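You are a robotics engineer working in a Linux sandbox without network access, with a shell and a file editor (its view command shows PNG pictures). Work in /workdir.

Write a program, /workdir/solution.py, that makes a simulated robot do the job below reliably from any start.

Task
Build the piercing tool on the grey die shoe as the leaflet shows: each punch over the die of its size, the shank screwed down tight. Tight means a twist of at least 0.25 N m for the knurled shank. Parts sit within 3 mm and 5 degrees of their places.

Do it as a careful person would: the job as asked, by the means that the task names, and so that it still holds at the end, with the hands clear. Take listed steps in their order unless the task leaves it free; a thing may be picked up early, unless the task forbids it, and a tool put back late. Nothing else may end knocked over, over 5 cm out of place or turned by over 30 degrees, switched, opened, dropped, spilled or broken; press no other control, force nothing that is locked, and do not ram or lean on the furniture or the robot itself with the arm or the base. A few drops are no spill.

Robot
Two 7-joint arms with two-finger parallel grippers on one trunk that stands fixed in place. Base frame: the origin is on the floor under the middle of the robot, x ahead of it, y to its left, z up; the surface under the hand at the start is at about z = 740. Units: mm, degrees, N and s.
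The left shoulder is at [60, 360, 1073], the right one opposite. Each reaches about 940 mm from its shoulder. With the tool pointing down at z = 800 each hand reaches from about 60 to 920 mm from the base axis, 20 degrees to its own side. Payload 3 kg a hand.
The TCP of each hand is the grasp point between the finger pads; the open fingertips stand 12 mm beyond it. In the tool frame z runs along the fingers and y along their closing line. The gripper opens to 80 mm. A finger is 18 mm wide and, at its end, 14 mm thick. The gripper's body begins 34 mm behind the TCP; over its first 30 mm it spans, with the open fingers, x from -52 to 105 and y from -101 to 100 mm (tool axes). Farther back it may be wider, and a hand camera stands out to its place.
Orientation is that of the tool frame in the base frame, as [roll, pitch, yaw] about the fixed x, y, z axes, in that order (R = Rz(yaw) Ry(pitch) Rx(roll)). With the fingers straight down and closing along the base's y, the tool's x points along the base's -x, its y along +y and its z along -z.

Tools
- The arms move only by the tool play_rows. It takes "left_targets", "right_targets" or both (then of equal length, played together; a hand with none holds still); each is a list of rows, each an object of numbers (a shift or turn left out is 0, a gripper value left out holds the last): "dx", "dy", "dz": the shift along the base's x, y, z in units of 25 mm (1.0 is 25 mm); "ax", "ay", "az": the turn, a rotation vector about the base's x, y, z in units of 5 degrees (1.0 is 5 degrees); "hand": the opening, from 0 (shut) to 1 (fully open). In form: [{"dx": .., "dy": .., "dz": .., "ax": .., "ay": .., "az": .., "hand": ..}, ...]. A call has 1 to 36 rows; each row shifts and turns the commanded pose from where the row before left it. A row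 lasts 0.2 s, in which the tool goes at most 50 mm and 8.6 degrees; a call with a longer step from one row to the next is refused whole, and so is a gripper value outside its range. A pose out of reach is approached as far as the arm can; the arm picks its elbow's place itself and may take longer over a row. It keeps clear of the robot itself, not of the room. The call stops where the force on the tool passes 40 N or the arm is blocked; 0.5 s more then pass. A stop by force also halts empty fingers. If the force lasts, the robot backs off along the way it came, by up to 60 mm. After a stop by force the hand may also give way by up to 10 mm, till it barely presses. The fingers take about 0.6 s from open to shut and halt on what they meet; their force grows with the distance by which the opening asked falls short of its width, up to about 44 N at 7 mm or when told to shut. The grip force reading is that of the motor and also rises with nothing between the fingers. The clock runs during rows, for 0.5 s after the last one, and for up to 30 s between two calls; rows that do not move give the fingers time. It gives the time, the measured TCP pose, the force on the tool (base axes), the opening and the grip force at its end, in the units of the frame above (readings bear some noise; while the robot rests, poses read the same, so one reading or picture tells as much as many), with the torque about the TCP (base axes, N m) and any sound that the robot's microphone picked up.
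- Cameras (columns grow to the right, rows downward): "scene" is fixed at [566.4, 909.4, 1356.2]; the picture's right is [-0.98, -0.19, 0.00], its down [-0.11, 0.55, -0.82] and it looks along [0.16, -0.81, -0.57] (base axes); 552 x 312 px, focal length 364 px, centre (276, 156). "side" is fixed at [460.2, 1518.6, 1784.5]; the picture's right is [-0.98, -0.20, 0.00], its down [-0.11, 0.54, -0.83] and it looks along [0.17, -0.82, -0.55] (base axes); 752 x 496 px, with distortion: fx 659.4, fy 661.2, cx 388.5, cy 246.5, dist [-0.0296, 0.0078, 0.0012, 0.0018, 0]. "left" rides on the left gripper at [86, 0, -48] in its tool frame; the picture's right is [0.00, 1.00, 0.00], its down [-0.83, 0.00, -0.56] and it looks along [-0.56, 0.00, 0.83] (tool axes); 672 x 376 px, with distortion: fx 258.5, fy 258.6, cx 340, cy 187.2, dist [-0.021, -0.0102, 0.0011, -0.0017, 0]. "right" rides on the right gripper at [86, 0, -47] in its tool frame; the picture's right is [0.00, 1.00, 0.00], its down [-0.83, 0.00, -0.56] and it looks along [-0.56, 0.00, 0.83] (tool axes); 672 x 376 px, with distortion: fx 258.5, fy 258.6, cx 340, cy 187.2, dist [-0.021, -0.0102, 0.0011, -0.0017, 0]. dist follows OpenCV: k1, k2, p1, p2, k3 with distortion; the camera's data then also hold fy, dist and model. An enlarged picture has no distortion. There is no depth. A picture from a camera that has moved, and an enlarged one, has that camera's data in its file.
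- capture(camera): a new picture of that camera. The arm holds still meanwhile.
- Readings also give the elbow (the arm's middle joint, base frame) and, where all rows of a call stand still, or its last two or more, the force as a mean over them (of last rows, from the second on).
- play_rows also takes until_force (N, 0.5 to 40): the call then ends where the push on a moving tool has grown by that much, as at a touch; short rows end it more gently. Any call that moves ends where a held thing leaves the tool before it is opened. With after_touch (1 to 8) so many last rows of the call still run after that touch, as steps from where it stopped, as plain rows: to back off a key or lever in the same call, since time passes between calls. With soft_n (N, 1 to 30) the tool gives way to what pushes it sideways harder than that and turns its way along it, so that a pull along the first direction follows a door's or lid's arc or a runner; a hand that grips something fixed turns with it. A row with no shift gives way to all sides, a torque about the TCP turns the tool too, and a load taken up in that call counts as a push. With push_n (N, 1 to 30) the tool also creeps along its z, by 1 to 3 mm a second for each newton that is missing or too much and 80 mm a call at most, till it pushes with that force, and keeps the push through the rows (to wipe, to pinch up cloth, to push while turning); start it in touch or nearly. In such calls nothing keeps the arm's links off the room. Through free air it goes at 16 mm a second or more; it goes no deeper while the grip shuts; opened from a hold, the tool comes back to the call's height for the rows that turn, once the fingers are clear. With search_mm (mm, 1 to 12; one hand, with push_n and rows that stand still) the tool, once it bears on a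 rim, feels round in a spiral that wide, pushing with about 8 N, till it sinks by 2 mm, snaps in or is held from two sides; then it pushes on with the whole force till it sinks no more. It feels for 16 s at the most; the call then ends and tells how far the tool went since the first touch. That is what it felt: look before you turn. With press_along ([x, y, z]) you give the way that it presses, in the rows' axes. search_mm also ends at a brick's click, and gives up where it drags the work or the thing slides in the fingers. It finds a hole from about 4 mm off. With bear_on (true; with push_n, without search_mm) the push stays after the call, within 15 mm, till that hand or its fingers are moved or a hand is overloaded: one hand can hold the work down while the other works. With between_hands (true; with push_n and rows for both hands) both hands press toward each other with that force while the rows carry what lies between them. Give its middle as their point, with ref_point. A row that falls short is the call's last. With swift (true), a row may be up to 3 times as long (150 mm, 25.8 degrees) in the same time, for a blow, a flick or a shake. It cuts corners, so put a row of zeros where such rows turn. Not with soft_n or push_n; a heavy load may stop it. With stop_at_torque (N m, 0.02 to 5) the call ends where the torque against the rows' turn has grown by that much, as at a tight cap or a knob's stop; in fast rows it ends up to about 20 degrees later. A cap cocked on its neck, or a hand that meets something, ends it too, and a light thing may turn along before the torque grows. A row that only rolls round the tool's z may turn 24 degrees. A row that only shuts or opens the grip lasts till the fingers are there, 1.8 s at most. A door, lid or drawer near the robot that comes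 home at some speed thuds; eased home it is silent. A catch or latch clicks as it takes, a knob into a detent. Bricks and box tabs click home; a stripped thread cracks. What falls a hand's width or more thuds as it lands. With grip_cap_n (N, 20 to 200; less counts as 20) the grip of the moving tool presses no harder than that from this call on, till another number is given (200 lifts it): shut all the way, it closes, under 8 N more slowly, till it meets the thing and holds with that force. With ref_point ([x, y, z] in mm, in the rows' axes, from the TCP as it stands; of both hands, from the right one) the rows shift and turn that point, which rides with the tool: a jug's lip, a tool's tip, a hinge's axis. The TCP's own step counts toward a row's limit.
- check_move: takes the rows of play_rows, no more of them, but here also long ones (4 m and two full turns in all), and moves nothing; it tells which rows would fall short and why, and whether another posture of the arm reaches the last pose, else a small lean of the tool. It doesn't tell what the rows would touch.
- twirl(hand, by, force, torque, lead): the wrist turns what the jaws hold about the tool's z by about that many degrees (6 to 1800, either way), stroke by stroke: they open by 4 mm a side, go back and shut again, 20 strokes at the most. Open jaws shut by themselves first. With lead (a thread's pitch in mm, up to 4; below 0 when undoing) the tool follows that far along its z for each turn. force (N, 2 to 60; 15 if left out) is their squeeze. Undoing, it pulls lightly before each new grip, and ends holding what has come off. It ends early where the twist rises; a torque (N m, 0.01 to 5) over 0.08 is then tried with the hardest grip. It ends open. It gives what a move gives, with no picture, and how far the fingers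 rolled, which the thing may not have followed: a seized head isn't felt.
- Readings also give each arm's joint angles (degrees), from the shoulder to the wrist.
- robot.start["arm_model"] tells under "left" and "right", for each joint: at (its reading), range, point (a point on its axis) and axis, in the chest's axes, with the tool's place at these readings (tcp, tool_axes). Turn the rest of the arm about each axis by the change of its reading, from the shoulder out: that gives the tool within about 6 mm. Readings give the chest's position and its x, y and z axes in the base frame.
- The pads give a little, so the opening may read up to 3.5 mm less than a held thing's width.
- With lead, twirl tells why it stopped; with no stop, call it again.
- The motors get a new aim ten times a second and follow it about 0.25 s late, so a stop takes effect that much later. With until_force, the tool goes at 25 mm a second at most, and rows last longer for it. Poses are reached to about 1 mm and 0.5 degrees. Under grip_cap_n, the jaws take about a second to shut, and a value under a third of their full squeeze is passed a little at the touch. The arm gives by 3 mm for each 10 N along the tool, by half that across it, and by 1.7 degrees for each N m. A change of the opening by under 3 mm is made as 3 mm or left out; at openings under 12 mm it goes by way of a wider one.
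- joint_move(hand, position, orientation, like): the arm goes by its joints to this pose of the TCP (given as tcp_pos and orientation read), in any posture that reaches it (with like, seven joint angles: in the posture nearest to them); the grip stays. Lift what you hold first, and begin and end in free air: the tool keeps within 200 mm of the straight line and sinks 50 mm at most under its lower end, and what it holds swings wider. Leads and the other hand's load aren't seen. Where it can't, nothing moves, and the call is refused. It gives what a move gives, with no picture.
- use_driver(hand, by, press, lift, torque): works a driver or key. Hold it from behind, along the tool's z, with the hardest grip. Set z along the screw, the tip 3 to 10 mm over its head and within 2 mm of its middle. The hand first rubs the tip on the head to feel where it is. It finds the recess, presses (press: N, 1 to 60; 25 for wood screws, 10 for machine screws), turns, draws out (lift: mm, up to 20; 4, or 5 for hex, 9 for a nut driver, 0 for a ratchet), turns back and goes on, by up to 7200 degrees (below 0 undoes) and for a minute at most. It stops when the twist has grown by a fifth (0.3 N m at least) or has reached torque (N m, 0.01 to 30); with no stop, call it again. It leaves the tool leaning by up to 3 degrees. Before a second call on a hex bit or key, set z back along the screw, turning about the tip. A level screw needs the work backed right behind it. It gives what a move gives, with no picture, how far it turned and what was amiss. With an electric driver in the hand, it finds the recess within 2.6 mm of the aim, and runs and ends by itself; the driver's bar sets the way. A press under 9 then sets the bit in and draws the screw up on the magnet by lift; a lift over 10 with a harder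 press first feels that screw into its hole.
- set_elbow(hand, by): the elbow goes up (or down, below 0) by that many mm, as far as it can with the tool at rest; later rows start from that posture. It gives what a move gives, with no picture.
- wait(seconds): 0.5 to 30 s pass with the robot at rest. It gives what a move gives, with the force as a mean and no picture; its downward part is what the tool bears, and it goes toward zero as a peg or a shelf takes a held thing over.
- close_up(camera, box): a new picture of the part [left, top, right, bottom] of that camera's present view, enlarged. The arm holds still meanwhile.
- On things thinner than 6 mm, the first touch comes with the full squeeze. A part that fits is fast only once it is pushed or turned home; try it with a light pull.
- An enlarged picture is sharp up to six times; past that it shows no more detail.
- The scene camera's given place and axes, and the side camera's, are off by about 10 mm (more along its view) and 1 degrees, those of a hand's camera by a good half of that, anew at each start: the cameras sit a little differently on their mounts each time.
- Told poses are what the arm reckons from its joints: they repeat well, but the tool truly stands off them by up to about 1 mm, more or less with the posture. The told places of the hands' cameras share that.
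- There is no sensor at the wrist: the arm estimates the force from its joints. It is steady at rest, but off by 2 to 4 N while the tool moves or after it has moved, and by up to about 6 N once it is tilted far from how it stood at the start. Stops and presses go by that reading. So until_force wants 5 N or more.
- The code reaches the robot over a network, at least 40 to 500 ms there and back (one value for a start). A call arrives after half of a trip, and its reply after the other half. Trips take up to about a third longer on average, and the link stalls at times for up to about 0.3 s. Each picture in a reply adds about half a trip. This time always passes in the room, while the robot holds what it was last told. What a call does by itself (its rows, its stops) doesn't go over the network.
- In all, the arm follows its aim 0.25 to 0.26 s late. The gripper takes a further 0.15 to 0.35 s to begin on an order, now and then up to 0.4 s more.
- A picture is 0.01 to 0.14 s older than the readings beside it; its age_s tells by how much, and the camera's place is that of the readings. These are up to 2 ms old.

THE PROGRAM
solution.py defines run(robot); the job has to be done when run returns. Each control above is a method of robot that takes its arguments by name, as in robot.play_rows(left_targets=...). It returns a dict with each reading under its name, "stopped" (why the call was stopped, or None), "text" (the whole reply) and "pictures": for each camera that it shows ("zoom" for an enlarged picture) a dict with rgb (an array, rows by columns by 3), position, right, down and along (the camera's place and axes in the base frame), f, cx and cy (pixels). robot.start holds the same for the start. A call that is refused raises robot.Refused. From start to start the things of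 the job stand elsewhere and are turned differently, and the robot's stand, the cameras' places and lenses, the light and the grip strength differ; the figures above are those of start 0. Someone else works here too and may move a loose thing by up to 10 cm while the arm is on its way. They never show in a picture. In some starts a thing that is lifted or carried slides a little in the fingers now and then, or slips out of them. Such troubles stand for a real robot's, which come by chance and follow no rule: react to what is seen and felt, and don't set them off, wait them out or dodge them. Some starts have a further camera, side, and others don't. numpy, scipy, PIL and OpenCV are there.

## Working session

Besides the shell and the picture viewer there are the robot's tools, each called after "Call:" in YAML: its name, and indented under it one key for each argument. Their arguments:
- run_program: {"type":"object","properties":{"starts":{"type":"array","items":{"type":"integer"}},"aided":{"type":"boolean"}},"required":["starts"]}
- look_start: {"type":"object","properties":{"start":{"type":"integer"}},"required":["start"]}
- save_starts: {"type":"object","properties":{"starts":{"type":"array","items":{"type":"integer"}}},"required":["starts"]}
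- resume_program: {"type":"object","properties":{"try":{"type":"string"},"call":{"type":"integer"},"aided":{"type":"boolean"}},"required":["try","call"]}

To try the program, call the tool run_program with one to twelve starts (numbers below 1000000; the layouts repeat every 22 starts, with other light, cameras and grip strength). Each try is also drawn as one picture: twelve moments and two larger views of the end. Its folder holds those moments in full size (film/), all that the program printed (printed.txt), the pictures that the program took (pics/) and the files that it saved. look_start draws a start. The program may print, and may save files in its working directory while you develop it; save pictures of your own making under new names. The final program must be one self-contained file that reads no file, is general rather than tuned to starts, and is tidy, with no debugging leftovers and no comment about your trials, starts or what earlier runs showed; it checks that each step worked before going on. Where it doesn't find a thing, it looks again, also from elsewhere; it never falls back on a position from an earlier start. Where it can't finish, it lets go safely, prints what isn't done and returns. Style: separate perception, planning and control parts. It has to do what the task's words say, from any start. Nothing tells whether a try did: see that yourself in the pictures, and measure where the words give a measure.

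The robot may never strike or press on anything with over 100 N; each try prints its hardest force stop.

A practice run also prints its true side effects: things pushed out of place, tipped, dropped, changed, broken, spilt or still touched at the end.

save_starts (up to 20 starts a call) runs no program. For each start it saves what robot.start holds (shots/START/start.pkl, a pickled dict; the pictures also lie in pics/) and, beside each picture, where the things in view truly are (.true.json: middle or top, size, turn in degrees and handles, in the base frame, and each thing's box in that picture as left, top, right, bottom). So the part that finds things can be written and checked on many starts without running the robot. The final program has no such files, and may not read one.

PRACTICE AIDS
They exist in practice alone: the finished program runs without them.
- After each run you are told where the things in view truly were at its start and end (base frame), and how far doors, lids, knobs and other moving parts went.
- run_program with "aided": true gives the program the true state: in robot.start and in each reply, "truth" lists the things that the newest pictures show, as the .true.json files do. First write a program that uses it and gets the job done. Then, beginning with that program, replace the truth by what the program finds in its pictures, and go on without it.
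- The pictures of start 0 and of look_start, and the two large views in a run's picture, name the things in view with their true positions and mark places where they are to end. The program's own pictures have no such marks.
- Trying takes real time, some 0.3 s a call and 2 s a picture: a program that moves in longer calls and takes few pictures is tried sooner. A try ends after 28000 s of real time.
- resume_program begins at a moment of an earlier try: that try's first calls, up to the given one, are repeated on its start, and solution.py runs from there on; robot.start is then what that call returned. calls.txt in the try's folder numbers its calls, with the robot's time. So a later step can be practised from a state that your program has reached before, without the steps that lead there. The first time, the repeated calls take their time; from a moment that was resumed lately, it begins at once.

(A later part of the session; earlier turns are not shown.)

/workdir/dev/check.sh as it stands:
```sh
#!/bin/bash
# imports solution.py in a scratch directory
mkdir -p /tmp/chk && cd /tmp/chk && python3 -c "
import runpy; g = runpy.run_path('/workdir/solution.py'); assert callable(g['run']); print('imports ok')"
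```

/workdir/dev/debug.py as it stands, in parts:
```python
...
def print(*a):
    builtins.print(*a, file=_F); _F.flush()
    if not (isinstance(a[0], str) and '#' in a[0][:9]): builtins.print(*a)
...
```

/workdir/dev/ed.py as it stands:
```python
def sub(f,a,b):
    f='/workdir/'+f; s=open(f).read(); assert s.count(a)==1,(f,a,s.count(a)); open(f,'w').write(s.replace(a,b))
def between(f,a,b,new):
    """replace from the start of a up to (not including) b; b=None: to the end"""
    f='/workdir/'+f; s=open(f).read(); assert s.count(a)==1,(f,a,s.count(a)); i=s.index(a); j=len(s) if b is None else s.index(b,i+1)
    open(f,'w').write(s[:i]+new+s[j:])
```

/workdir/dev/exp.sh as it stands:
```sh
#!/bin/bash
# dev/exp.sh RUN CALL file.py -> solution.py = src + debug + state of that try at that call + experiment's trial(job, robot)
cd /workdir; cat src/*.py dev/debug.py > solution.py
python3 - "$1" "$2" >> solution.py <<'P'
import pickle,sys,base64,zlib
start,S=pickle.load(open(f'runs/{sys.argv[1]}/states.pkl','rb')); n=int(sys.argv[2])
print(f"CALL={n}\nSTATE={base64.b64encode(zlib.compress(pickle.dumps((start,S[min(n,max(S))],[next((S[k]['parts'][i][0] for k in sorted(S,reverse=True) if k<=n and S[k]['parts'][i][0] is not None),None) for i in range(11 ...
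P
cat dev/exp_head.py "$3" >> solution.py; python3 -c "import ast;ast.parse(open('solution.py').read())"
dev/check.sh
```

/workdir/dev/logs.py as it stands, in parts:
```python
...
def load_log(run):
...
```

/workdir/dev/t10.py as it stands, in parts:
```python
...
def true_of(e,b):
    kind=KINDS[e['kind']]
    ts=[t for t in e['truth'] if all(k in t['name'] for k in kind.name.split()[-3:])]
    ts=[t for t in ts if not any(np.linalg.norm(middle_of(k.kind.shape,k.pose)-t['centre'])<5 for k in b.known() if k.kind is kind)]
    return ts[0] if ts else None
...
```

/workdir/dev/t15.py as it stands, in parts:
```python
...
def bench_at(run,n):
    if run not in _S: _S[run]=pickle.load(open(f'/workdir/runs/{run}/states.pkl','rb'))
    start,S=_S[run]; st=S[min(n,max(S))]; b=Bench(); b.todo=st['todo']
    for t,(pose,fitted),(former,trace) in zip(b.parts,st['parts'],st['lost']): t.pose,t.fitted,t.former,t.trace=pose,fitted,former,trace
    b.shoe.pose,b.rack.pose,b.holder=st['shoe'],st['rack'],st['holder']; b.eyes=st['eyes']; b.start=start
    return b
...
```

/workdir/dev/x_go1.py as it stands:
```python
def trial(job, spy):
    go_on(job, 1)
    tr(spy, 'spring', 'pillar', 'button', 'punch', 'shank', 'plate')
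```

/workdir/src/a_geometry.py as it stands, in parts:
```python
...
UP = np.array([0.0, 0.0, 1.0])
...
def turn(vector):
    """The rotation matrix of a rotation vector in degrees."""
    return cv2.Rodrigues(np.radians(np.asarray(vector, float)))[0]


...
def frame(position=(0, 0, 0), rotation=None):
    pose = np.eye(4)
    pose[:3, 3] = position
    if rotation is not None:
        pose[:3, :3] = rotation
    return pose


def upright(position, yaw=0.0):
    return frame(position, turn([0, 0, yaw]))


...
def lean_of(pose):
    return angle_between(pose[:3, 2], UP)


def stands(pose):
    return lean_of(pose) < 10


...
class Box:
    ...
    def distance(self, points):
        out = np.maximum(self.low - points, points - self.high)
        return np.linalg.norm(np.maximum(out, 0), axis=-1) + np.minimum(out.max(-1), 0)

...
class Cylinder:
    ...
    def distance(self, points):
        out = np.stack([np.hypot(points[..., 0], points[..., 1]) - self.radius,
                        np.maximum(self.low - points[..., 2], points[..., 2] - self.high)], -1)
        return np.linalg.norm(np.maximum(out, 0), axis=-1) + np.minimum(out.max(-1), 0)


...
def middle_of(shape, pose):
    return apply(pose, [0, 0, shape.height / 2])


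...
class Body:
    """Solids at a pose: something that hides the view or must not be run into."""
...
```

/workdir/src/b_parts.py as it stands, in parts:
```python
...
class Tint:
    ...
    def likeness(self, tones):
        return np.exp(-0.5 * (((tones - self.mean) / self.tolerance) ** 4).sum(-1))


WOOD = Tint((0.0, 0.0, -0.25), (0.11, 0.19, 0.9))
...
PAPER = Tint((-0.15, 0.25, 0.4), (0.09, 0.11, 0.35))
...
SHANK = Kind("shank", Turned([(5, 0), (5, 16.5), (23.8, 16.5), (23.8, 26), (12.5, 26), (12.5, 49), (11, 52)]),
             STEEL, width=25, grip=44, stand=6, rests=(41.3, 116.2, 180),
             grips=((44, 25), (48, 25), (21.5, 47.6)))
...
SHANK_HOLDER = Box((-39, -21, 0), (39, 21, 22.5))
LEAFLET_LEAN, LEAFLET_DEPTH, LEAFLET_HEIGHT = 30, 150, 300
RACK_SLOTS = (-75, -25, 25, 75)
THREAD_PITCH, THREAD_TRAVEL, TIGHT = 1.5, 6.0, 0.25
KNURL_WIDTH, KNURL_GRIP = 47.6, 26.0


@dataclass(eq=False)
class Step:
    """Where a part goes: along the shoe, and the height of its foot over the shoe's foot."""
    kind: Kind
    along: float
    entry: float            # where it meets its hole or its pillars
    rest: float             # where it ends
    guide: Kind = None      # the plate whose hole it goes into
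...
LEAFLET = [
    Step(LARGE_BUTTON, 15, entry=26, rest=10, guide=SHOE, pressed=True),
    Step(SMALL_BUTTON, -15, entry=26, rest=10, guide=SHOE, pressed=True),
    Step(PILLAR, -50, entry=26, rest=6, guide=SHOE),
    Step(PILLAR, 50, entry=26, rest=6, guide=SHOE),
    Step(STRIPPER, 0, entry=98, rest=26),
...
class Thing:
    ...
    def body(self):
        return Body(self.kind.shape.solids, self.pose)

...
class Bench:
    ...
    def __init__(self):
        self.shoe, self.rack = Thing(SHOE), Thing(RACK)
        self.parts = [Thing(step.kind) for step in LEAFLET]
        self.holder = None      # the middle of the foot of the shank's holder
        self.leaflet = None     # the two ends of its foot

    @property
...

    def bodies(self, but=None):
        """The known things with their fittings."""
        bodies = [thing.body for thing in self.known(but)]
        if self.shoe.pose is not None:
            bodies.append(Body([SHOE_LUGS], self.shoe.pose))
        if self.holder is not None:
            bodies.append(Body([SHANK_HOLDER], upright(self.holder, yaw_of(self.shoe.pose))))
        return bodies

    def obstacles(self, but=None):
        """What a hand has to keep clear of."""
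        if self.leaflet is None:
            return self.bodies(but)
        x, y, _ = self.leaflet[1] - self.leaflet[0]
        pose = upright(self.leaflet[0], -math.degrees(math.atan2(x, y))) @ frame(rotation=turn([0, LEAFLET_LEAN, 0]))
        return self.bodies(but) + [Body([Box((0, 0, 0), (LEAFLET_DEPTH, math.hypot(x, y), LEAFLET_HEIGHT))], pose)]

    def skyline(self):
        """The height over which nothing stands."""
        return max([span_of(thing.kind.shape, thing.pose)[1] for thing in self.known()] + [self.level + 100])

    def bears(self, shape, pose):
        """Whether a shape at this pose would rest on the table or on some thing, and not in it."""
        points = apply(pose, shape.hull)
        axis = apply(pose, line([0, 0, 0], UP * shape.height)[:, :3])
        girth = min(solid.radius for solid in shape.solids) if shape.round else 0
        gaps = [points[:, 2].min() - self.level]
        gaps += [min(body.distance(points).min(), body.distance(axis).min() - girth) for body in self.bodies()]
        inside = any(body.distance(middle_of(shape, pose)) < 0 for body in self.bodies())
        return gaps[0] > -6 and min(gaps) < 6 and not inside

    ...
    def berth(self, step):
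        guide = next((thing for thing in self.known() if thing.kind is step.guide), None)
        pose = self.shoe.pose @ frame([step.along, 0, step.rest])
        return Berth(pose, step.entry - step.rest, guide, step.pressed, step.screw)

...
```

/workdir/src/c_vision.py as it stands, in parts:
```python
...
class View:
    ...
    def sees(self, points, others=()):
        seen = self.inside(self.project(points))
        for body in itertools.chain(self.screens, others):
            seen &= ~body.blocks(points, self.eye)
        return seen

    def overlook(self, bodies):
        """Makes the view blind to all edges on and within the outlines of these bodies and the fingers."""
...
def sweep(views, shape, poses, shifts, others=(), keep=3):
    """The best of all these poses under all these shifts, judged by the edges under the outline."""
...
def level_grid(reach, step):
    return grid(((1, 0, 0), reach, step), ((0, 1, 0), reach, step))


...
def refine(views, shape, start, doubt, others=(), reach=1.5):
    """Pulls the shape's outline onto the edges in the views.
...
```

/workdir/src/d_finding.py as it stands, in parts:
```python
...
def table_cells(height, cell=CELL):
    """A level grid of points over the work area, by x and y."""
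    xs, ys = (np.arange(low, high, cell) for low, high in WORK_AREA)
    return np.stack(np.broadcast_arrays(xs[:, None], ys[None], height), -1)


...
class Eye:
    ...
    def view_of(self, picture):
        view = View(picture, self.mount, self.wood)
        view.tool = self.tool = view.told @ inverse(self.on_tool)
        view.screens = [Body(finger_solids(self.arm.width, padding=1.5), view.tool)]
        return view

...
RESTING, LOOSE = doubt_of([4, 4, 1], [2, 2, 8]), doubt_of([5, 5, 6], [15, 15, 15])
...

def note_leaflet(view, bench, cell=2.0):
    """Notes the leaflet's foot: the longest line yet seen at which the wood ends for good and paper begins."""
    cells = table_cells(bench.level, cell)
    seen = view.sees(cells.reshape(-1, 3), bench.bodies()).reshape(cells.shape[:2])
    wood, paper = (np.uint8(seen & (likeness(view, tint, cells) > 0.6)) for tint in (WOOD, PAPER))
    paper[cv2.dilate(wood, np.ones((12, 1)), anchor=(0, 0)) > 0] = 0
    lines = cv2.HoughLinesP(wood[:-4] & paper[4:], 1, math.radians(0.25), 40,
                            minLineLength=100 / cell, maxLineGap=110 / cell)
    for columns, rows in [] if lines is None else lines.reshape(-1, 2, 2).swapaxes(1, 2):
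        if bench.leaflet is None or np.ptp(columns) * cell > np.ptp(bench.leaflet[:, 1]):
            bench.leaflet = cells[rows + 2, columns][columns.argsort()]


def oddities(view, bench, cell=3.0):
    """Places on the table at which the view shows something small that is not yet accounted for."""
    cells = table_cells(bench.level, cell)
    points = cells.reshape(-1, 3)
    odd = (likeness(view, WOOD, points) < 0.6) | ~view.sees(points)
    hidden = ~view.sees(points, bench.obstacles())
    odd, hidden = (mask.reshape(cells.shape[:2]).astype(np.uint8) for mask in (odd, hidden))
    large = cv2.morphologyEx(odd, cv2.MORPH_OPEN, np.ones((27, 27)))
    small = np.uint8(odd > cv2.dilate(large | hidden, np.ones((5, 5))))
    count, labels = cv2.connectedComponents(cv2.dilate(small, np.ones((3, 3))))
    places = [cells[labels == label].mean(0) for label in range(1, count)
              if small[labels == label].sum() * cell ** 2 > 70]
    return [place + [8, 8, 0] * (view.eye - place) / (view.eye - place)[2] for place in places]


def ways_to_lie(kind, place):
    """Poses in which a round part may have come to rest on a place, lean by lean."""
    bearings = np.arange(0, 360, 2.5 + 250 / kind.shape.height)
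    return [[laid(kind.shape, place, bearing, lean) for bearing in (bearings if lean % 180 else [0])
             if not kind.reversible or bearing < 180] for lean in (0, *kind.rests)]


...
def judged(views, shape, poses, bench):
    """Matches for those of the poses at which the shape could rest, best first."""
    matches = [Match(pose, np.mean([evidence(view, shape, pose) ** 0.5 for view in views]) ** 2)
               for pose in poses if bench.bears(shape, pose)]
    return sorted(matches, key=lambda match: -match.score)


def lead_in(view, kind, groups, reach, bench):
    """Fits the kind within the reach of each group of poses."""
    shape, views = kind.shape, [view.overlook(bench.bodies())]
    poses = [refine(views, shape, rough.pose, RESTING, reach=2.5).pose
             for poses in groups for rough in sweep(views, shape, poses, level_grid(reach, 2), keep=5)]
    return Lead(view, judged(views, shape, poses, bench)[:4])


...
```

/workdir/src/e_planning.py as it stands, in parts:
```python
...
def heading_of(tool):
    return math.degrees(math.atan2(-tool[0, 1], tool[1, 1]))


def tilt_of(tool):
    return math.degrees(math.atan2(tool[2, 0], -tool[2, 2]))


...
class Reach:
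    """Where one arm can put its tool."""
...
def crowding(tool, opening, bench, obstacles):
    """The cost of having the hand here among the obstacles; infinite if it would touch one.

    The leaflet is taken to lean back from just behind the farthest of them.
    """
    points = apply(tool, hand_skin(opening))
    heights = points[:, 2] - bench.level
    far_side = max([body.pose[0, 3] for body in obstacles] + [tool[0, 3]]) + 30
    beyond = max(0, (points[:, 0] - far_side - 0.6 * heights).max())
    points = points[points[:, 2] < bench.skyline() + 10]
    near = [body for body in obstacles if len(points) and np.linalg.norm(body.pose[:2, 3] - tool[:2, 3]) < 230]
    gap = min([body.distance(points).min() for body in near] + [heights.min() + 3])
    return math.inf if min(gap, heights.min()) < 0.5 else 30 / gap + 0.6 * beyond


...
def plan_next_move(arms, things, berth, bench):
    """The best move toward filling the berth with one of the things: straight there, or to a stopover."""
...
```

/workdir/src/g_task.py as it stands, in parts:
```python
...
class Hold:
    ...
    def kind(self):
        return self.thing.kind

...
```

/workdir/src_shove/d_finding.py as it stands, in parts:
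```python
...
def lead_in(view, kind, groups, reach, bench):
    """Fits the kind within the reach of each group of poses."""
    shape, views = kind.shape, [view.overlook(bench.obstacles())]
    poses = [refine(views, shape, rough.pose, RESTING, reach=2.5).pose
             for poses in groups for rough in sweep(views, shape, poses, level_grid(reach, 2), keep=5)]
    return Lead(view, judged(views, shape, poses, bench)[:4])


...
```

```bash
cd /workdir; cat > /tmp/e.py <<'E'
exec(open('/workdir/dev/ed.py').read())
B,D,P='src/b_parts.py','src/d_finding.py','src/e_planning.py'
between(B,'    def obstacles(self','    def skyline','')
sub(B,'''    def bodies(self, but=None):
        """The known things with their fittings."""''','''    def obstacles(self, but=None):
        """What a hand has to keep clear of."""''')
sub(B,'''        self.leaflet = None     # the two ends of its foot
''','''        self.leaflet = None     # its body, once that has been looked for
''')
for f in (B,D):
    s=open(f).read().replace('.bodies()','.obstacles()'); open(f,'w').write(s)
between(D,'def note_leaflet(','def oddities(','''def note_leaflet(view, bench, cell=2.0):
    """Finds the leaflet by its foot: the longest line at which the wood ends and paper begins."""
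    cells = table_cells(bench.level, cell)
    seen = view.sees(cells.reshape(-1, 3), bench.obstacles()).reshape(cells.shape[:2])
    wood, paper = (np.uint8(seen & (likeness(view, tint, cells) > 0.6)) for tint in (WOOD, PAPER))
    paper[cv2.dilate(wood, np.ones((12, 1)), anchor=(0, 0)) > 0] = 0
    lines = cv2.HoughLinesP(wood[:-4] & paper[4:], 1, math.radians(0.25), 40,
                            minLineLength=100 / cell, maxLineGap=110 / cell)
    if lines is not None:
        columns, rows = max(lines.reshape(-1, 2, 2), key=lambda ends: np.ptp(ends[:, 0])).T
        bench.leaflet = leaflet_between(*cells[rows + 2, columns][columns.argsort()])


''')
sub(D,'''    hidden = ~view.sees(points, bench.obstacles())
''','''    hidden = ~view.sees(points, filter(None, bench.obstacles() + [bench.leaflet]))
''')
sub(B,'''LEAFLET_LEAN, LEAFLET_DEPTH, LEAFLET_HEIGHT = 30, 150, 300
''','')
sub(B,'''KNURL_WIDTH, KNURL_GRIP = 47.6, 26.0

''','''KNURL_WIDTH, KNURL_GRIP = 47.6, 26.0


def leaflet_between(right, left, lean=30, unseen=30):
    """The leaflet on its stand, from the ends of its foot; a part that lies there may hide a little more."""
    x, y, _ = left - right
    pose = upright(right, -math.degrees(math.atan2(x, y))) @ frame(rotation=turn([0, lean, 0]))
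    return Body([Box((0, -unseen, 0), (150, math.hypot(x, y) + unseen, 300))], pose)

''')
sub(P,'''    The leaflet is taken to lean back from just behind the farthest of them.
''','''    The leaflet, which gives way, is taken to lean back from just behind the farthest of them till it is seen.
''')
sub(P,'''    far_side = max([body.pose[0, 3] for body in obstacles] + [tool[0, 3]]) + 30
    beyond = max(0, (points[:, 0] - far_side - 0.6 * heights).max())
''','''    if bench.leaflet is None:
        far_side = max([body.pose[0, 3] for body in obstacles] + [tool[0, 3]]) + 30
        grazing = 0.6 * (points[:, 0] - far_side - 0.6 * heights).max()
    else:
        grazing = 2.5 * (10 - bench.leaflet.distance(points).min())
''')
sub(P,'30 / gap + 0.6 * beyond','30 / gap + max(grazing, 0)')
E
python3 /tmp/e.py; dev/exp.sh 054_start5 331 dev/x_go1.py
```

```text
imports ok
```

Call:
resume_program:
  try: "054_start5"
  call: 331
  aided: true

```text
start 5: the program ran to its end; ended at 723 s after 62 calls; force stops 0; side effects: none; picture: runs/056_start5/film.png
truly, at the start (base frame, mm): stripper plate middle [675.0, 410.0, 747.0], turned -80.0 degrees; top plate middle [702.0, 250.0, 748.0], turned -57.0 degrees; guide pillar middle [820.0, -60.0, 790.0], turned -90.0 degrees; small die button middle [613.0, -23.0, 748.0], turned -102.0 degrees; blue die spring middle [827.0, 318.0, 756.0], turned -75.0 degrees; small punch middle [820.0, -160.0, 777.0], turned -90.0 degrees; guide pillar middle [820.0, -110.0, 790.0], turned -90.0 degrees; large die button middle [585.0, 22.0, 748.0], turned -96.0 degrees; blue die spring middle [750.0, 441.0, 756.0], turned -112.0 degrees; large punch middle [820.0, -210.0, 777.0], turned -90.0 degrees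; knurled shank middle [700.0, -180.0, 772.0], turned -90.0 degrees
truly, at the end (base frame, mm): stripper plate middle [790.0, 129.0, 773.0], turned -90.0 degrees; top plate middle [702.0, 250.0, 748.0], turned -57.0 degrees; guide pillar middle [790.0, 180.0, 792.0], turned -71.0 degrees; blue die spring middle [789.0, 79.0, 796.0], turned -93.0 degrees; small punch middle [820.0, -160.0, 777.0], turned -90.0 degrees; guide pillar middle [790.0, 80.0, 792.0], turned -78.0 degrees; large die button middle [790.0, 115.0, 758.0], turned -82.0 degrees; blue die spring middle [790.0, 179.0, 796.0], turned 104.0 degrees; large punch middle [820.0, -210.0, 777.0], turned -90.0 degrees; knurled shank middle [700.0, -180.0, 772.0], turned -90.0 degrees; leaflet middle [990.0, 196.0, 873.0], turned -91.0 degrees
     [('ipper plate', [790.0, 129.0, 773.0], -90.0, 0), ('top plate', [702.0, 250.0, 748.0], -57.0, 0), ('uide pillar', [790.0, 180.0, 792.0], -71.0, 0), (' die spring', [789.0, 79.0, 796.0], -93.0, 0), ('small punch', [820.0, -160.0, 777.0], -90.0, 0), ('uide pillar', [790.0, 80.0, 792.0], -78.0, 0), (' die button', [790.0, 115.0, 758.0], -82.0, 0), (' die spring', [790.0, 179.0, 796.0], 104.0, 180), ('large punch', [820.0, -210.0, 777.0], -90.0, 0), ('urled shank', [700.0, -180.0, 772.0], -90.0, 0)]
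```

```bash
cd /workdir; grep -E "PLAN|RECOVER" runs/056_start5/log.txt | cut -c1-170; dev/exp.sh 054_start14 174 dev/x_go1.py
```

```text
 618.5 #339 RECOVER die spring 0.00 [878.96 400.86 754.02] b57 l90 err[-0.04 -0.14  0.02] tilt90
 618.5 #339 PLAN die spring left cost 113 twist -36 tilt -20 at [878.96 400.86 755.67] w32.0 lean 90 STOPOVER [705.17 492.26 754.02] lean 90
 652.1 #356 PLAN die spring left cost 79 twist -165 tilt 44 at [687.19 483.5  756.2 ] w28.5 lean 90 STOPOVER [692.59 486.13 746.92] lean 30
 682.5 #371 PLAN die spring left cost 9 twist 0 tilt 0 at [694.3  486.96 767.82] w28.5 lean 0 
imports ok
```

Call:
resume_program:
  try: "054_start14"
  call: 174
  aided: true

```text
start 14: the program ran to its end; ended at 419 s after 39 calls; force stops 0; side effects: none; picture: runs/057_start14/film.png
truly, at the start (base frame, mm): stripper plate middle [646.0, 268.0, 747.0], turned -62.0 degrees; top plate middle [753.0, 298.0, 748.0], turned -101.0 degrees; guide pillar middle [820.0, -60.0, 790.0], turned -90.0 degrees; small die button middle [613.0, 5.0, 748.0], turned -91.0 degrees; blue die spring middle [856.0, 345.0, 756.0], turned -80.0 degrees; small punch middle [820.0, -160.0, 777.0], turned -90.0 degrees; guide pillar middle [820.0, -110.0, 790.0], turned -90.0 degrees; large die button middle [745.0, -30.0, 748.0], turned -76.0 degrees; blue die spring middle [769.0, 433.0, 756.0], turned -115.0 degrees; large punch middle [820.0, -210.0, 777.0], turned -90.0 degrees; knurled shank middle [700.0, -180.0, 772.0], turned -90.0 degrees
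truly, at the end (base frame, mm): stripper plate middle [646.0, 268.0, 747.0], turned -62.0 degrees; top plate middle [753.0, 298.0, 748.0], turned -101.0 degrees; guide pillar middle [871.0, 1.0, 748.0], turned -140.0 degrees; small die button middle [790.0, 145.0, 758.0], turned -79.0 degrees; blue die spring middle [856.0, 345.0, 756.0], turned -80.0 degrees; small punch middle [820.0, -160.0, 777.0], turned -90.0 degrees; guide pillar middle [790.0, 180.0, 792.0], turned -67.0 degrees; large die button middle [790.0, 115.0, 758.0], turned -52.0 degrees; blue die spring middle [769.0, 433.0, 756.0], turned -115.0 degrees; large punch middle [820.0, -210.0, 777.0], turned -90.0 degrees; knurled shank middle [700.0, -180.0, 772.0], turned -90.0 degrees; leaflet middle [1025.0, 180.0, 873.0], turned -101.0 degrees
     [('ipper plate', [646.0, 268.0, 747.0], -62.0, 0), ('top plate', [753.0, 298.0, 748.0], -101.0, 0), ('uide pillar', [871.0, 1.0, 748.0], -140.0, 90), (' die button', [790.0, 145.0, 758.0], -79.0, 2), (' die spring', [856.0, 345.0, 756.0], -80.0, 0), ('small punch', [820.0, -160.0, 777.0], -90.0, 0), ('uide pillar', [790.0, 180.0, 792.0], -67.0, 0), (' die button', [790.0, 115.0, 758.0], -52.0, 0), (' die spring', [769.0, 433.0, 756.0], -115.0, 0), ('large punch', [820.0, -210.0, 777.0], -90.0, 0), ('urled shank', [700.0, -180.0, 772.0], -90.0, 0)]
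```

```bash
cd /workdir; grep -E "PLAN|RECOVER|follow ap|lead \[" runs/057_start14/log.txt | cut -c1-170; cat dev/x_go2.py; dev/exp.sh 054_start14 174 dev/x_go2.py
```

```text
 365.5 #185   lead ['0.72 [871.81   1.21 747.75] b129 l91', '0.60 [868.92   4.64 747.82] b130 l90']
 365.5 #186   lead ['0.02 [826.92 -74.26 798.85] b-78 l23', '0.02 [824.66 -76.14 798.88] b-95 l23']
 365.5 #187   lead ['0.08 [843.62 -37.77 771.85] b98 l90', '0.08 [842.97 -39.72 771.82] b90 l90']
 365.5 #188   lead ['0.03 [801.2  -58.17 790.  ] b-49 l1', '0.03 [801.31 -68.06 789.96] b43 l1']
 378.4 #190   follow apart 33 0.53 [871.34   1.29 748.35] b130 l90 
 378.4 #190 RECOVER guide pillar 0.00 [871.34   1.29 747.9 ] b130 l90 err[ 0.34  0.29 -0.1 ] tilt90
 378.4 #190 PLAN guide pillar left cost 39 twist -180 tilt 43 at [ 821.07 -109.81  823.9 ] w16 lean 0 
def trial(job, spy):
    go_on(job, 2)
    tr(spy, 'spring')
imports ok
```

Call:
resume_program:
  try: "054_start14"
  call: 174
  aided: true

```text
start 14: the program ran to its end; ended at 977 s after 447 calls; force stops 0; side effects: pt pillar0 on the floor; picture: runs/058_start14/film.png
truly, at the start (base frame, mm): stripper plate middle [646.0, 268.0, 747.0], turned -62.0 degrees; top plate middle [753.0, 298.0, 748.0], turned -101.0 degrees; guide pillar middle [820.0, -60.0, 790.0], turned -90.0 degrees; small die button middle [613.0, 5.0, 748.0], turned -91.0 degrees; blue die spring middle [856.0, 345.0, 756.0], turned -80.0 degrees; small punch middle [820.0, -160.0, 777.0], turned -90.0 degrees; guide pillar middle [820.0, -110.0, 790.0], turned -90.0 degrees; large die button middle [745.0, -30.0, 748.0], turned -76.0 degrees; blue die spring middle [769.0, 433.0, 756.0], turned -115.0 degrees; large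 punch middle [820.0, -210.0, 777.0], turned -90.0 degrees; knurled shank middle [700.0, -180.0, 772.0], turned -90.0 degrees
truly, at the end (base frame, mm): stripper plate middle [646.0, 268.0, 747.0], turned -62.0 degrees; top plate middle [753.0, 298.0, 748.0], turned -101.0 degrees; guide pillar middle [-876.0, -128.0, 8.0], turned 110.0 degrees; small die button middle [790.0, 145.0, 758.0], turned -79.0 degrees; blue die spring middle [856.0, 345.0, 756.0], turned -80.0 degrees; small punch middle [820.0, -160.0, 777.0], turned -90.0 degrees; guide pillar middle [790.0, 180.0, 792.0], turned -68.0 degrees; large die button middle [790.0, 115.0, 758.0], turned -52.0 degrees; blue die spring middle [769.0, 433.0, 756.0], turned -115.0 degrees; large punch middle [820.0, -210.0, 777.0], turned -90.0 degrees; knurled shank middle [700.0, -180.0, 772.0], turned -90.0 degrees
Trying again to fit the guide pillar: the guide pillar is nowhere to be seen.
Trying again to fit the guide pillar: the guide pillar is nowhere to be seen.
Trying again to fit the guide pillar: the guide pillar is nowhere to be seen.
Trying again to fit the guide pillar: the guide pillar is nowhere to be seen.
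Trying again to fit the guide pillar: the guide pillar is nowhere to be seen.
Trying again to fit the guide pillar: the guide pillar is nowhere to be seen.
Trying again to fit the guide pillar: the guide pillar is nowhere to be seen.
STOPPED the guide pillar is nowhere to be seen
     [(' die spring', [856.0, 345.0, 756.0], -80.0, 0), (' die spring', [769.0, 433.0, 756.0], -115.0, 0)]
```

```bash
cd /workdir; grep -E "PLAN|RECOVER" runs/058_start14/log.txt | cut -c1-170; dev/exp.sh 054_start16 433 dev/x_go1.py
```

```text
 411.8 #223 RECOVER guide pillar None
 411.8 #223 PLAN guide pillar left cost 39 twist -180 tilt 43 at [ 821.07 -109.81  823.9 ] w16 lean 0 
 525.6 #291 RECOVER guide pillar None
 589.6 #338 RECOVER guide pillar None
 653.7 #385 RECOVER guide pillar None
 718.6 #432 RECOVER guide pillar None
 781.7 #479 RECOVER guide pillar None
 844.9 #526 RECOVER guide pillar None
 908.4 #573 RECOVER guide pillar None
 972.0 #620 RECOVER guide pillar None
imports ok
```

Call:
resume_program:
  try: "054_start16"
  call: 433
  aided: true

```text
start 16: the program ran to its end; ended at 830 s after 76 calls; force stops 0; side effects: none; picture: runs/059_start16/film.png
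truly, at the start (base frame, mm): stripper plate middle [629.0, 318.0, 747.0], turned -65.0 degrees; top plate middle [754.0, 402.0, 748.0], turned -103.0 degrees; guide pillar middle [820.0, -60.0, 790.0], turned -90.0 degrees; small die button middle [780.0, -45.0, 748.0], turned -112.0 degrees; blue die spring middle [821.0, 280.0, 756.0], turned -104.0 degrees; small punch middle [820.0, -160.0, 777.0], turned -90.0 degrees; guide pillar middle [820.0, -110.0, 790.0], turned -90.0 degrees; large die button middle [723.0, -17.0, 748.0], turned -120.0 degrees; blue die spring middle [833.0, 439.0, 756.0], turned -99.0 degrees; large punch middle [820.0, -210.0, 777.0], turned -90.0 degrees; knurled shank middle [700.0, -180.0, 772.0], turned -90.0 degrees
truly, at the end (base frame, mm): stripper plate middle [790.0, 130.0, 773.0], turned -90.0 degrees; top plate middle [790.0, 131.0, 820.0], turned -91.0 degrees; guide pillar middle [790.0, 180.0, 792.0], turned -68.0 degrees; small die button middle [790.0, 145.0, 758.0], turned -133.0 degrees; blue die spring middle [790.0, 80.0, 796.0], turned -139.0 degrees; small punch middle [790.0, 145.0, 804.0], turned -47.0 degrees; guide pillar middle [790.0, 80.0, 792.0], turned -67.0 degrees; large die button middle [790.0, 115.0, 758.0], turned -147.0 degrees; blue die spring middle [791.0, 180.0, 796.0], turned -77.0 degrees; large punch middle [790.0, 115.0, 804.0], turned -55.0 degrees; knurled shank middle [790.0, 131.0, 853.0], turned -80.0 degrees; leaflet middle [1056.0, 98.0, 873.0], turned -80.0 degrees
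     [('ipper plate', [790.0, 130.0, 773.0], -90.0, 0), ('top plate', [790.0, 131.0, 820.0], -91.0, 0), ('uide pillar', [790.0, 180.0, 792.0], -68.0, 1), (' die button', [790.0, 145.0, 758.0], -133.0, 0), (' die spring', [790.0, 80.0, 796.0], -139.0, 0), ('small punch', [790.0, 145.0, 804.0], -47.0, 1), ('uide pillar', [790.0, 80.0, 792.0], -67.0, 1), (' die button', [790.0, 115.0, 758.0], -147.0, 0), (' die spring', [791.0, 180.0, 796.0], -77.0, 0), ('large punch', [790.0, 115.0, 804.0], -55.0, 1), ('urled shank', [790.0, 131.0, 853.0], -80.0, 0)]
```

```bash
cd /workdir; head -12 runs/058_start14/log.txt | cut -c1-170; echo; head -8 runs/057_start14/log.txt | cut -c1-170; echo; sed -n 200,210p runs/054_start14/log.txt | cut -c1-200; ls runs/058_start14/pics | grep png | head -5; ls runs/057_start14/pics | grep png | head -5;  grep -E "PLAN|RECOVER|follow ap|lead \[" runs/059_start16/log.txt | cut -c1-100
```

```text
 351.0 #176   travel l [678.7 521.4 998.3] h15 t0.0 r-0.0 F[ 1.9 -1.6 -2.1] w16.0 [ -6  20  -9 103   4  58  -2]
 354.8 #177   travel r [802.  -81.7 898.1] h52 t-11.6 r0.0 F[-1.4  1.3 -0.7] w80.0 [ 16  51   6  70   3  50 -34]
 358.6 #179   travel r [798.2 -42.6 898.6] h-39 t-12.2 r0.3 F[0.3 1.3 0.3] w80.0 [ 36  59 -19  56   6  61  62]
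 358.6 #180   in hole None
 358.6 #180   hole guide pillar 0.08 n150 [819.54 -60.51 745.43] d[-0.53 -0.54  1.53] y-90.1 l0.5 err[-0.03 49.54  1.43] tilt0
 358.6 #180   hole guide pillar 0.05 n147 [819.21 -60.67 744.12] d[-0.86 -0.69  0.22] y-90.1 l0.4 err[-0.63 49.08  0.12] tilt0
 363.8 #181   travel r [ 680.  -520.8  999.3] h-14 t0.0 r-0.1 F[-0.6  3.5  0.4] w80.0 [  6  21 -23 103  10  58  -6]
 363.8 #182   ! ['heard: thud, thud, thud, thud']
 367.5 #182   travel l [691.7  88.3 999.6] h-0 t-0.0 r0.1 F[ 1.1 -0.5  1. ] w80.0 [20 28  5 90 -3 62 25]
 367.5 #185   lead ['0.02 [827.28 -74.48 798.91] b-80 l23', '0.02 [823.43 -76.7  798.81] b-90 l24']
 367.5 #185   lead guide pillar 0.02 n0 [824.02 -56.81 756.56] d[0. 0. 0.] y-92.9 l23.0 err[ 7.28 35.52  8.91] tilt0
 367.5 #186   lead ['0.08 [842.93 -58.1  771.83] b90 l90', '0.06 [851.11 -44.75 771.97] b70 l90']

 349.1 #176   travel l [ 680.   520.6 1000. ] h14 t0.1 r0.2 F[ 0.4  1.2 -0.6] w0.0 [ -6  20 -10 103   4  58  -2]
 352.9 #177   travel r [801.8 -82.3 898.1] h52 t-11.8 r0.1 F[-0.5  0.1  0.5] w80.0 [ 16  51   6  70   3  50 -34]
 356.7 #179   travel r [798.2 -43.  897.9] h-38 t-12.2 r0.0 F[1.2 1.3 2. ] w80.0 [ 36  59 -19  56   6  61  62]
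 356.7 #180   in hole None
 356.7 #180   hole guide pillar 0.11 n148 [819.55 -60.53 744.45] d[-0.51 -0.55  0.56] y-90.1 l0.8 err[ 0.2  49.51  0.45] tilt0
 356.7 #180   hole guide pillar 0.06 n149 [819.39 -59.62 745.22] d[-0.67  0.36  1.32] y-90.1 l0.8 err[-0.37 49.81  1.21] tilt0
 361.9 #181   travel r [ 679.6 -520.1 1000.8] h-15 t-0.0 r0.2 F[-1.4  0.7  0.8] w80.0 [  6  21 -23 103  10  58  -6]
 365.5 #182   travel l [ 692.1   88.1 1000. ] h-0 t0.0 r-0.0 F[ 0.7 -0.6  0.4] w80.0 [20 28  4 90 -2 62 24]

 318.6 #164   fit small die button 0.73 n91 [789.69 145.21 750.07] d[-0.25  0.15  0.17] y-90.1 l0.1 err[-0.32  0.21  0.07] tilt2
 318.6 #164 PLAN guide pillar left cost 26 twist -180 tilt 28 at [821.3  -59.66 823.9 ] w16 lean 0 
 326.6 #165   travel l [821.4 -59.1 860.5] h151 t28.1 r-0.4 F[ 1.1 -1.6  1.5] w29.8 [  14   70   28   53  -39   36 -164]
 326.6 #166   fit guide pillar 0.62 n136 [820.07 -60.02 744.41] d[-1.23 -0.36  0.51] y-90.1 l0.2 err[ 0.19 -0.04  0.41] tilt0
 330.6 #169   settle l [820.3 -59.7 861.1] h151 t28.2 r-0.4 F[ 1.7 -1.   2.1] w29.8 off [0.24 0.28 0.38]
 333.2 #170   settle l [820.2 -60.  823.3] h151 t27.8 r-0.0 F[ 1.7 -2.4  2.4] w29.8 off [ 0.14 -0.02 -0.6 ]
 336.4 #171   grip l [820.3 -59.9 823.4] h151 t27.8 r-0.0 F[ 1.7 -2.4  2.4] w16.0 40.5 M [0.56 0.31 0.22]
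 336.4 #172   fit guide pillar 0.50 n107 [820.26 -59.93 744.64] d[0.2  0.04 0.74] y-90.1 l0.1 err[0.37 0.06 0.64] tilt0
 336.4 #172   took l [820.3 -59.9 823.4] h151 t27.8 r-0.0 F[ 1.7 -2.4  2.4] w16.0 grip 40.5 held [-38.07  -0.16  70.  ]
 338.8 #174   ! ['heard: thud', 'stopped in row 9 (left hand): the held thing left the tool; the commanded pose is now the measured one']
Trying again to fit the guide pillar: the left arm was stopped: stopped in row 9 (left hand): the held thing left the tool; the commanded pose is now the measured one.
212_zoom.png
215_zoom.png
218_left.png
219_left.png
220_zoom.png
212_zoom.png
214_zoom.png
217_left.png
218_left.png
219_zoom.png
 738.2 #443   lead ['0.10 [ 729.27 -181.15  762.61] b179 l41', '0.10 [ 728.28 -179.29  762.58] b-173
 738.2 #444   lead ['0.08 [987.45 355.17 762.93] b-106 l39', '0.08 [1022.    367.44  766.15] b156 l1
 738.2 #445   lead ['0.09 [ 694.64 -181.63  783.98] b-179 l10', '0.09 [ 697.01 -179.87  783.02] b-16
 738.2 #446   lead ['0.13 [ 686.51 -181.64  788.25] b-4 l1', '0.08 [ 706.94 -182.37  785.18] b177 l4
 738.2 #447   lead ['0.08 [ 701.97 -181.3   771.37] b31 l2', '0.07 [ 701.57 -181.29  771.71] b18 l2'
 747.1 #451   lead ['0.08 [ 723.7  -181.64  762.56] b178 l39', '0.08 [ 723.64 -180.2   762.56] b-176
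 747.1 #452   lead ['0.08 [922.07 263.62 762.64] b23 l41', '0.08 [924.38 255.26 762.24] b23 l41']
 747.1 #453   lead ['0.17 [984.32 326.81 760.87] b-41 l115', '0.16 [983.58 325.2  761.13] b-43 l114'
 747.1 #454   lead ['0.09 [ 701.82 -178.16  775.23] b-139 l16', '0.09 [ 693.77 -181.62  783.56] b-17
 747.1 #455   lead ['0.09 [ 686.81 -181.77  788.15] b22 l0', '0.08 [ 704.4  -172.23  785.19] b-140 l
 747.1 #456   lead ['0.07 [ 700.03 -181.38  771.86] b44 l1', '0.04 [ 720.53 -180.92  771.87] b22 l2'
 758.6 #460   lead ['0.06 [ 694.7  -184.56  775.72] b116 l3', '0.05 [ 696.71 -181.8   775.48] b-140 
 758.6 #461   lead ['0.07 [ 717.28 -204.88  783.69] b-175 l119', '0.06 [ 730.67 -205.88  788.33] b-2
 758.6 #462   lead ['0.05 [ 696.52 -184.14  771.81] b55 l1', '0.02 [ 709.44 -162.25  771.74] b-133 l
 764.4 #466   lead ['0.07 [ 696.2  -174.58  775.44] b155 l11', '0.07 [ 691.33 -177.15  783.59] b-149
 764.4 #467   lead ['0.17 [ 685.99 -182.05  788.12] b-70 l0', '0.08 [ 686.55 -173.38  783.89] b78 l1
 764.4 #468   lead ['0.08 [ 694.52 -171.01  771.91] b43 l1', '0.04 [ 692.62 -187.28  772.02] b-20 l2
 773.6 #473   lead ['0.16 [ 715.09 -248.81  761.2 ] b169 l115', '0.15 [ 715.06 -255.32  761.38] b170
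 773.6 #474   lead ['0.14 [ 691.22 -184.84  783.43] b-118 l13', '0.13 [ 690.96 -183.03  783.63] b-13
 773.6 #475   lead ['0.39 [ 687.27 -181.11  788.6 ] b-64 l1', '0.39 [ 687.21 -180.73  788.9 ] b-70 l
 773.6 #476   lead ['0.16 [ 690.4  -199.02  772.17] b-37 l3', '0.12 [ 690.19 -197.98  772.39] b24 l2
 782.2 #478   follow apart 61 0.19 [ 687.14 -180.43  789.14] b-73 l1 
 787.9 #482   lead ['0.02 [ 694.91 -169.58  774.93] b96 l17', '0.02 [ 698.44 -170.77  774.42] b119 l
 787.9 #483   lead ['0.05 [ 719.97 -161.59  771.77] b-132 l1', '0.02 [ 695.72 -167.12  771.49] b149 
 791.6 #486 RECOVER shank 0.00 [ 687.14 -180.43  789.14] b-73 l1 err[0.14 0.57 1.14] tilt0
 791.6 #486 PLAN shank left cost 23 twist -180 tilt 16 at [ 687.19 -180.6   807.14] w25 lean 1 
```

View /workdir/runs/058_start14/film.png

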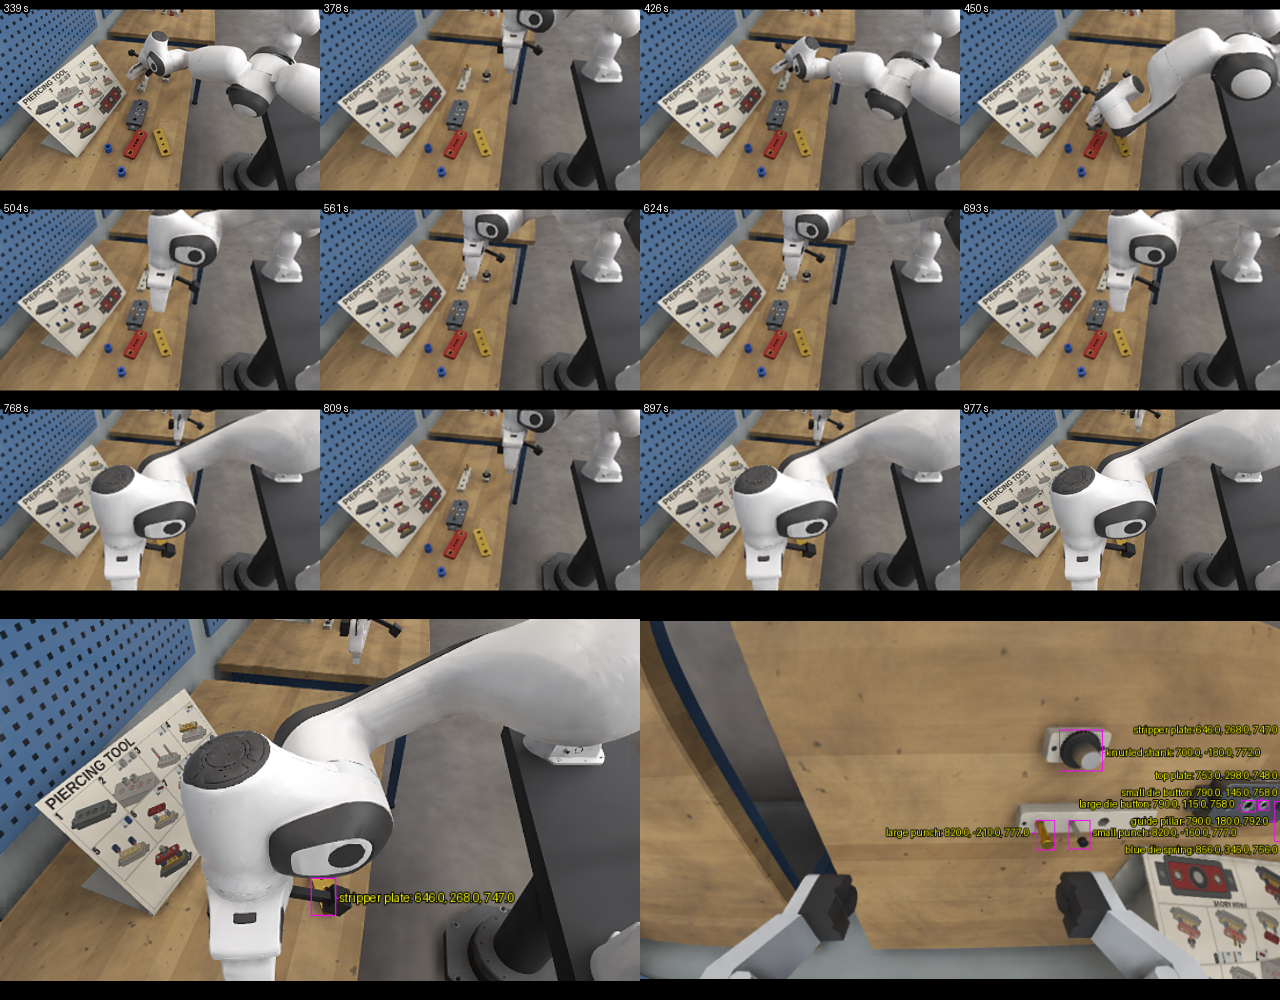

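```bash
cd /workdir; cat > /tmp/c.py <<'E'
exec(open('/workdir/dev/t15.py').read())
for run,lo,hi in (('059_start16',0,490),('054_start3',453,500),('054_start3',607,660),('054_start18',430,510),('054_start7',480,520)):
  out=[]
  for e in load_log(run):
    if e['tag']!='lead' or e['kind']!='shank' or not lo<e['n']<hi: continue
    b=bench_at(run,e['n']-1); t=true_of(e,b); mid=middle_of(SHANK.shape,e['pose'])
    if np.linalg.norm((mid-b.holder)[:2])>28 or lean_of(e['pose'])>30 or t is None or out and out[-1][0]>=e['n']-2: continue
    mouth=b.holder+22.5*UP; r=[]
    for bodies_ in (b.obstacles(),b.obstacles()[:-1]):
        v=view_of(e).overlook(bodies_); sh=SHANK.shape
        poses=[refine([v],sh,rough.pose,RESTING,reach=2.5).pose for poses in ways_to_lie(SHANK,mouth) for rough in sweep([v],sh,poses,level_grid(30,2),keep=5)]
        m=judged([v],sh,poses,b)[0]; r.append(f"{m.score:.2f}d{np.linalg.norm(middle_of(sh,m.pose)-t['centre']):.0f}")
    out.append((e['n'],*r))
  print(run,out)
E
time python3 /tmp/c.py
```

```text
059_start16 [(445, '0.13d1', '0.62d1'), (454, '0.09d1', '0.61d1'), (460, '0.07d1', '0.69d1'), (466, '0.13d2', '0.62d2'), (474, '0.37d1', '0.76d1'), (482, '0.03d6', '0.28d34')]
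054_start3 [(463, '0.20d2', '0.63d1'), (469, '0.16d1', '0.63d1'), (475, '0.12d1', '0.72d1'), (483, '0.33d1', '0.64d1'), (490, '0.14d1', '0.73d1'), (498, '0.08d36', '0.32d1')]
054_start3 [(632, '0.27d2', '0.58d1'), (638, '0.43d1', '0.62d1'), (647, '0.14d1', '0.78d1')]
054_start18 [(438, '0.05d131', '0.16d103')]
054_start7 [(485, '0.06d51', '0.45d80')]
real	1m15.182s
user	1m9.826s
sys	0m3.384s
```

```bash
cd /workdir; cat > /tmp/e.py <<'E'
exec(open('/workdir/dev/ed.py').read())
D='src/d_finding.py'
sub(D,'def lead_in(','''def decoys(kind, bench):
    """The known bodies whose edges could be taken for those of the kind."""
    return [body for body in bench.obstacles() if not (kind is SHANK and SHANK_HOLDER in body.solids)]


def lead_in(''')
s=open(D).read(); assert s.count('view.overlook(bench.obstacles())')==2; open(D,'w').write(s.replace('view.overlook(bench.obstacles())','view.overlook(decoys(kind, bench))'))
E
python3 /tmp/e.py; dev/exp.sh 054_start3 453 dev/x_go1.py; cat > /tmp/c.py <<'E'
exec(open('/workdir/dev/t15.py').read())
import types
b=bench_at('057_start14',10**6)
arms=[types.SimpleNamespace(side=k,reach=Reach(b.start,k)) for k in('left','right')]
for t in b.parts[2:4]: print(t.pose[:3,3],t.fitted)
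th=[t for t in b.parts[2:4] if not stands(t.pose)][0]
b.leaflet=leaflet_between(np.array([898.,-4,740]),np.array([980.,422,740]))
g=plan_next_move(arms,[th],b.berth(LEAFLET[3]),b); print(g.cost,g.arm and (g.arm.side,g.tool[:3,3],tilt_of(g.tool),heading_of(g.tool),g.berth.pose[:3,3]))
E
python3 /tmp/c.py
```

```text
imports ok
[790.03 180.05 745.9 ] True
[900.75 -34.08 747.9 ] False
inf None
```

Call:
resume_program:
  try: "054_start3"
  call: 453
  aided: true

```text
start 3: the program ran to its end; ended at 1110 s after 106 calls; force stops 0; side effects: none; picture: runs/060_start3/film.png
truly, at the start (base frame, mm): stripper plate middle [617.0, 345.0, 747.0], turned -68.0 degrees; top plate middle [729.0, 333.0, 748.0], turned -112.0 degrees; guide pillar middle [820.0, -60.0, 790.0], turned -90.0 degrees; small die button middle [721.0, 54.0, 748.0], turned -84.0 degrees; blue die spring middle [865.0, 316.0, 756.0], turned -56.0 degrees; small punch middle [820.0, -160.0, 777.0], turned -90.0 degrees; guide pillar middle [820.0, -110.0, 790.0], turned -90.0 degrees; large die button middle [698.0, -16.0, 748.0], turned -90.0 degrees; blue die spring middle [824.0, 434.0, 756.0], turned -64.0 degrees; large punch middle [820.0, -210.0, 777.0], turned -90.0 degrees; knurled shank middle [700.0, -180.0, 772.0], turned -90.0 degrees
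truly, at the end (base frame, mm): stripper plate middle [790.0, 130.0, 773.0], turned -90.0 degrees; top plate middle [790.0, 131.0, 820.0], turned -91.0 degrees; guide pillar middle [790.0, 180.0, 792.0], turned -70.0 degrees; small die button middle [790.0, 145.0, 758.0], turned -84.0 degrees; blue die spring middle [790.0, 80.0, 796.0], turned -53.0 degrees; small punch middle [791.0, 146.0, 804.0], turned -64.0 degrees; guide pillar middle [790.0, 80.0, 792.0], turned -79.0 degrees; large die button middle [790.0, 115.0, 758.0], turned -79.0 degrees; blue die spring middle [790.0, 180.0, 796.0], turned -148.0 degrees; large punch middle [790.0, 116.0, 804.0], turned -72.0 degrees; knurled shank middle [790.0, 131.0, 853.0], turned -136.0 degrees; leaflet middle [1087.0, 96.0, 873.0], turned -70.0 degrees
Trying again to fit the shank: the left arm was stopped: stopped in row 6 (left hand): the held thing left the tool; the commanded pose is now the measured one.
     [('ipper plate', [790.0, 130.0, 773.0], -90.0, 0), ('top plate', [790.0, 131.0, 820.0], -91.0, 0), ('uide pillar', [790.0, 180.0, 792.0], -70.0, 1), (' die button', [790.0, 145.0, 758.0], -84.0, 0), (' die spring', [790.0, 80.0, 796.0], -53.0, 0), ('small punch', [791.0, 146.0, 804.0], -64.0, 1), ('uide pillar', [790.0, 80.0, 792.0], -79.0, 1), (' die button', [790.0, 115.0, 758.0], -79.0, 0), (' die spring', [790.0, 180.0, 796.0], -148.0, 180), ('large punch', [790.0, 116.0, 804.0], -72.0, 1), ('urled shank', [790.0, 131.0, 853.0], -136.0, 0)]
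```

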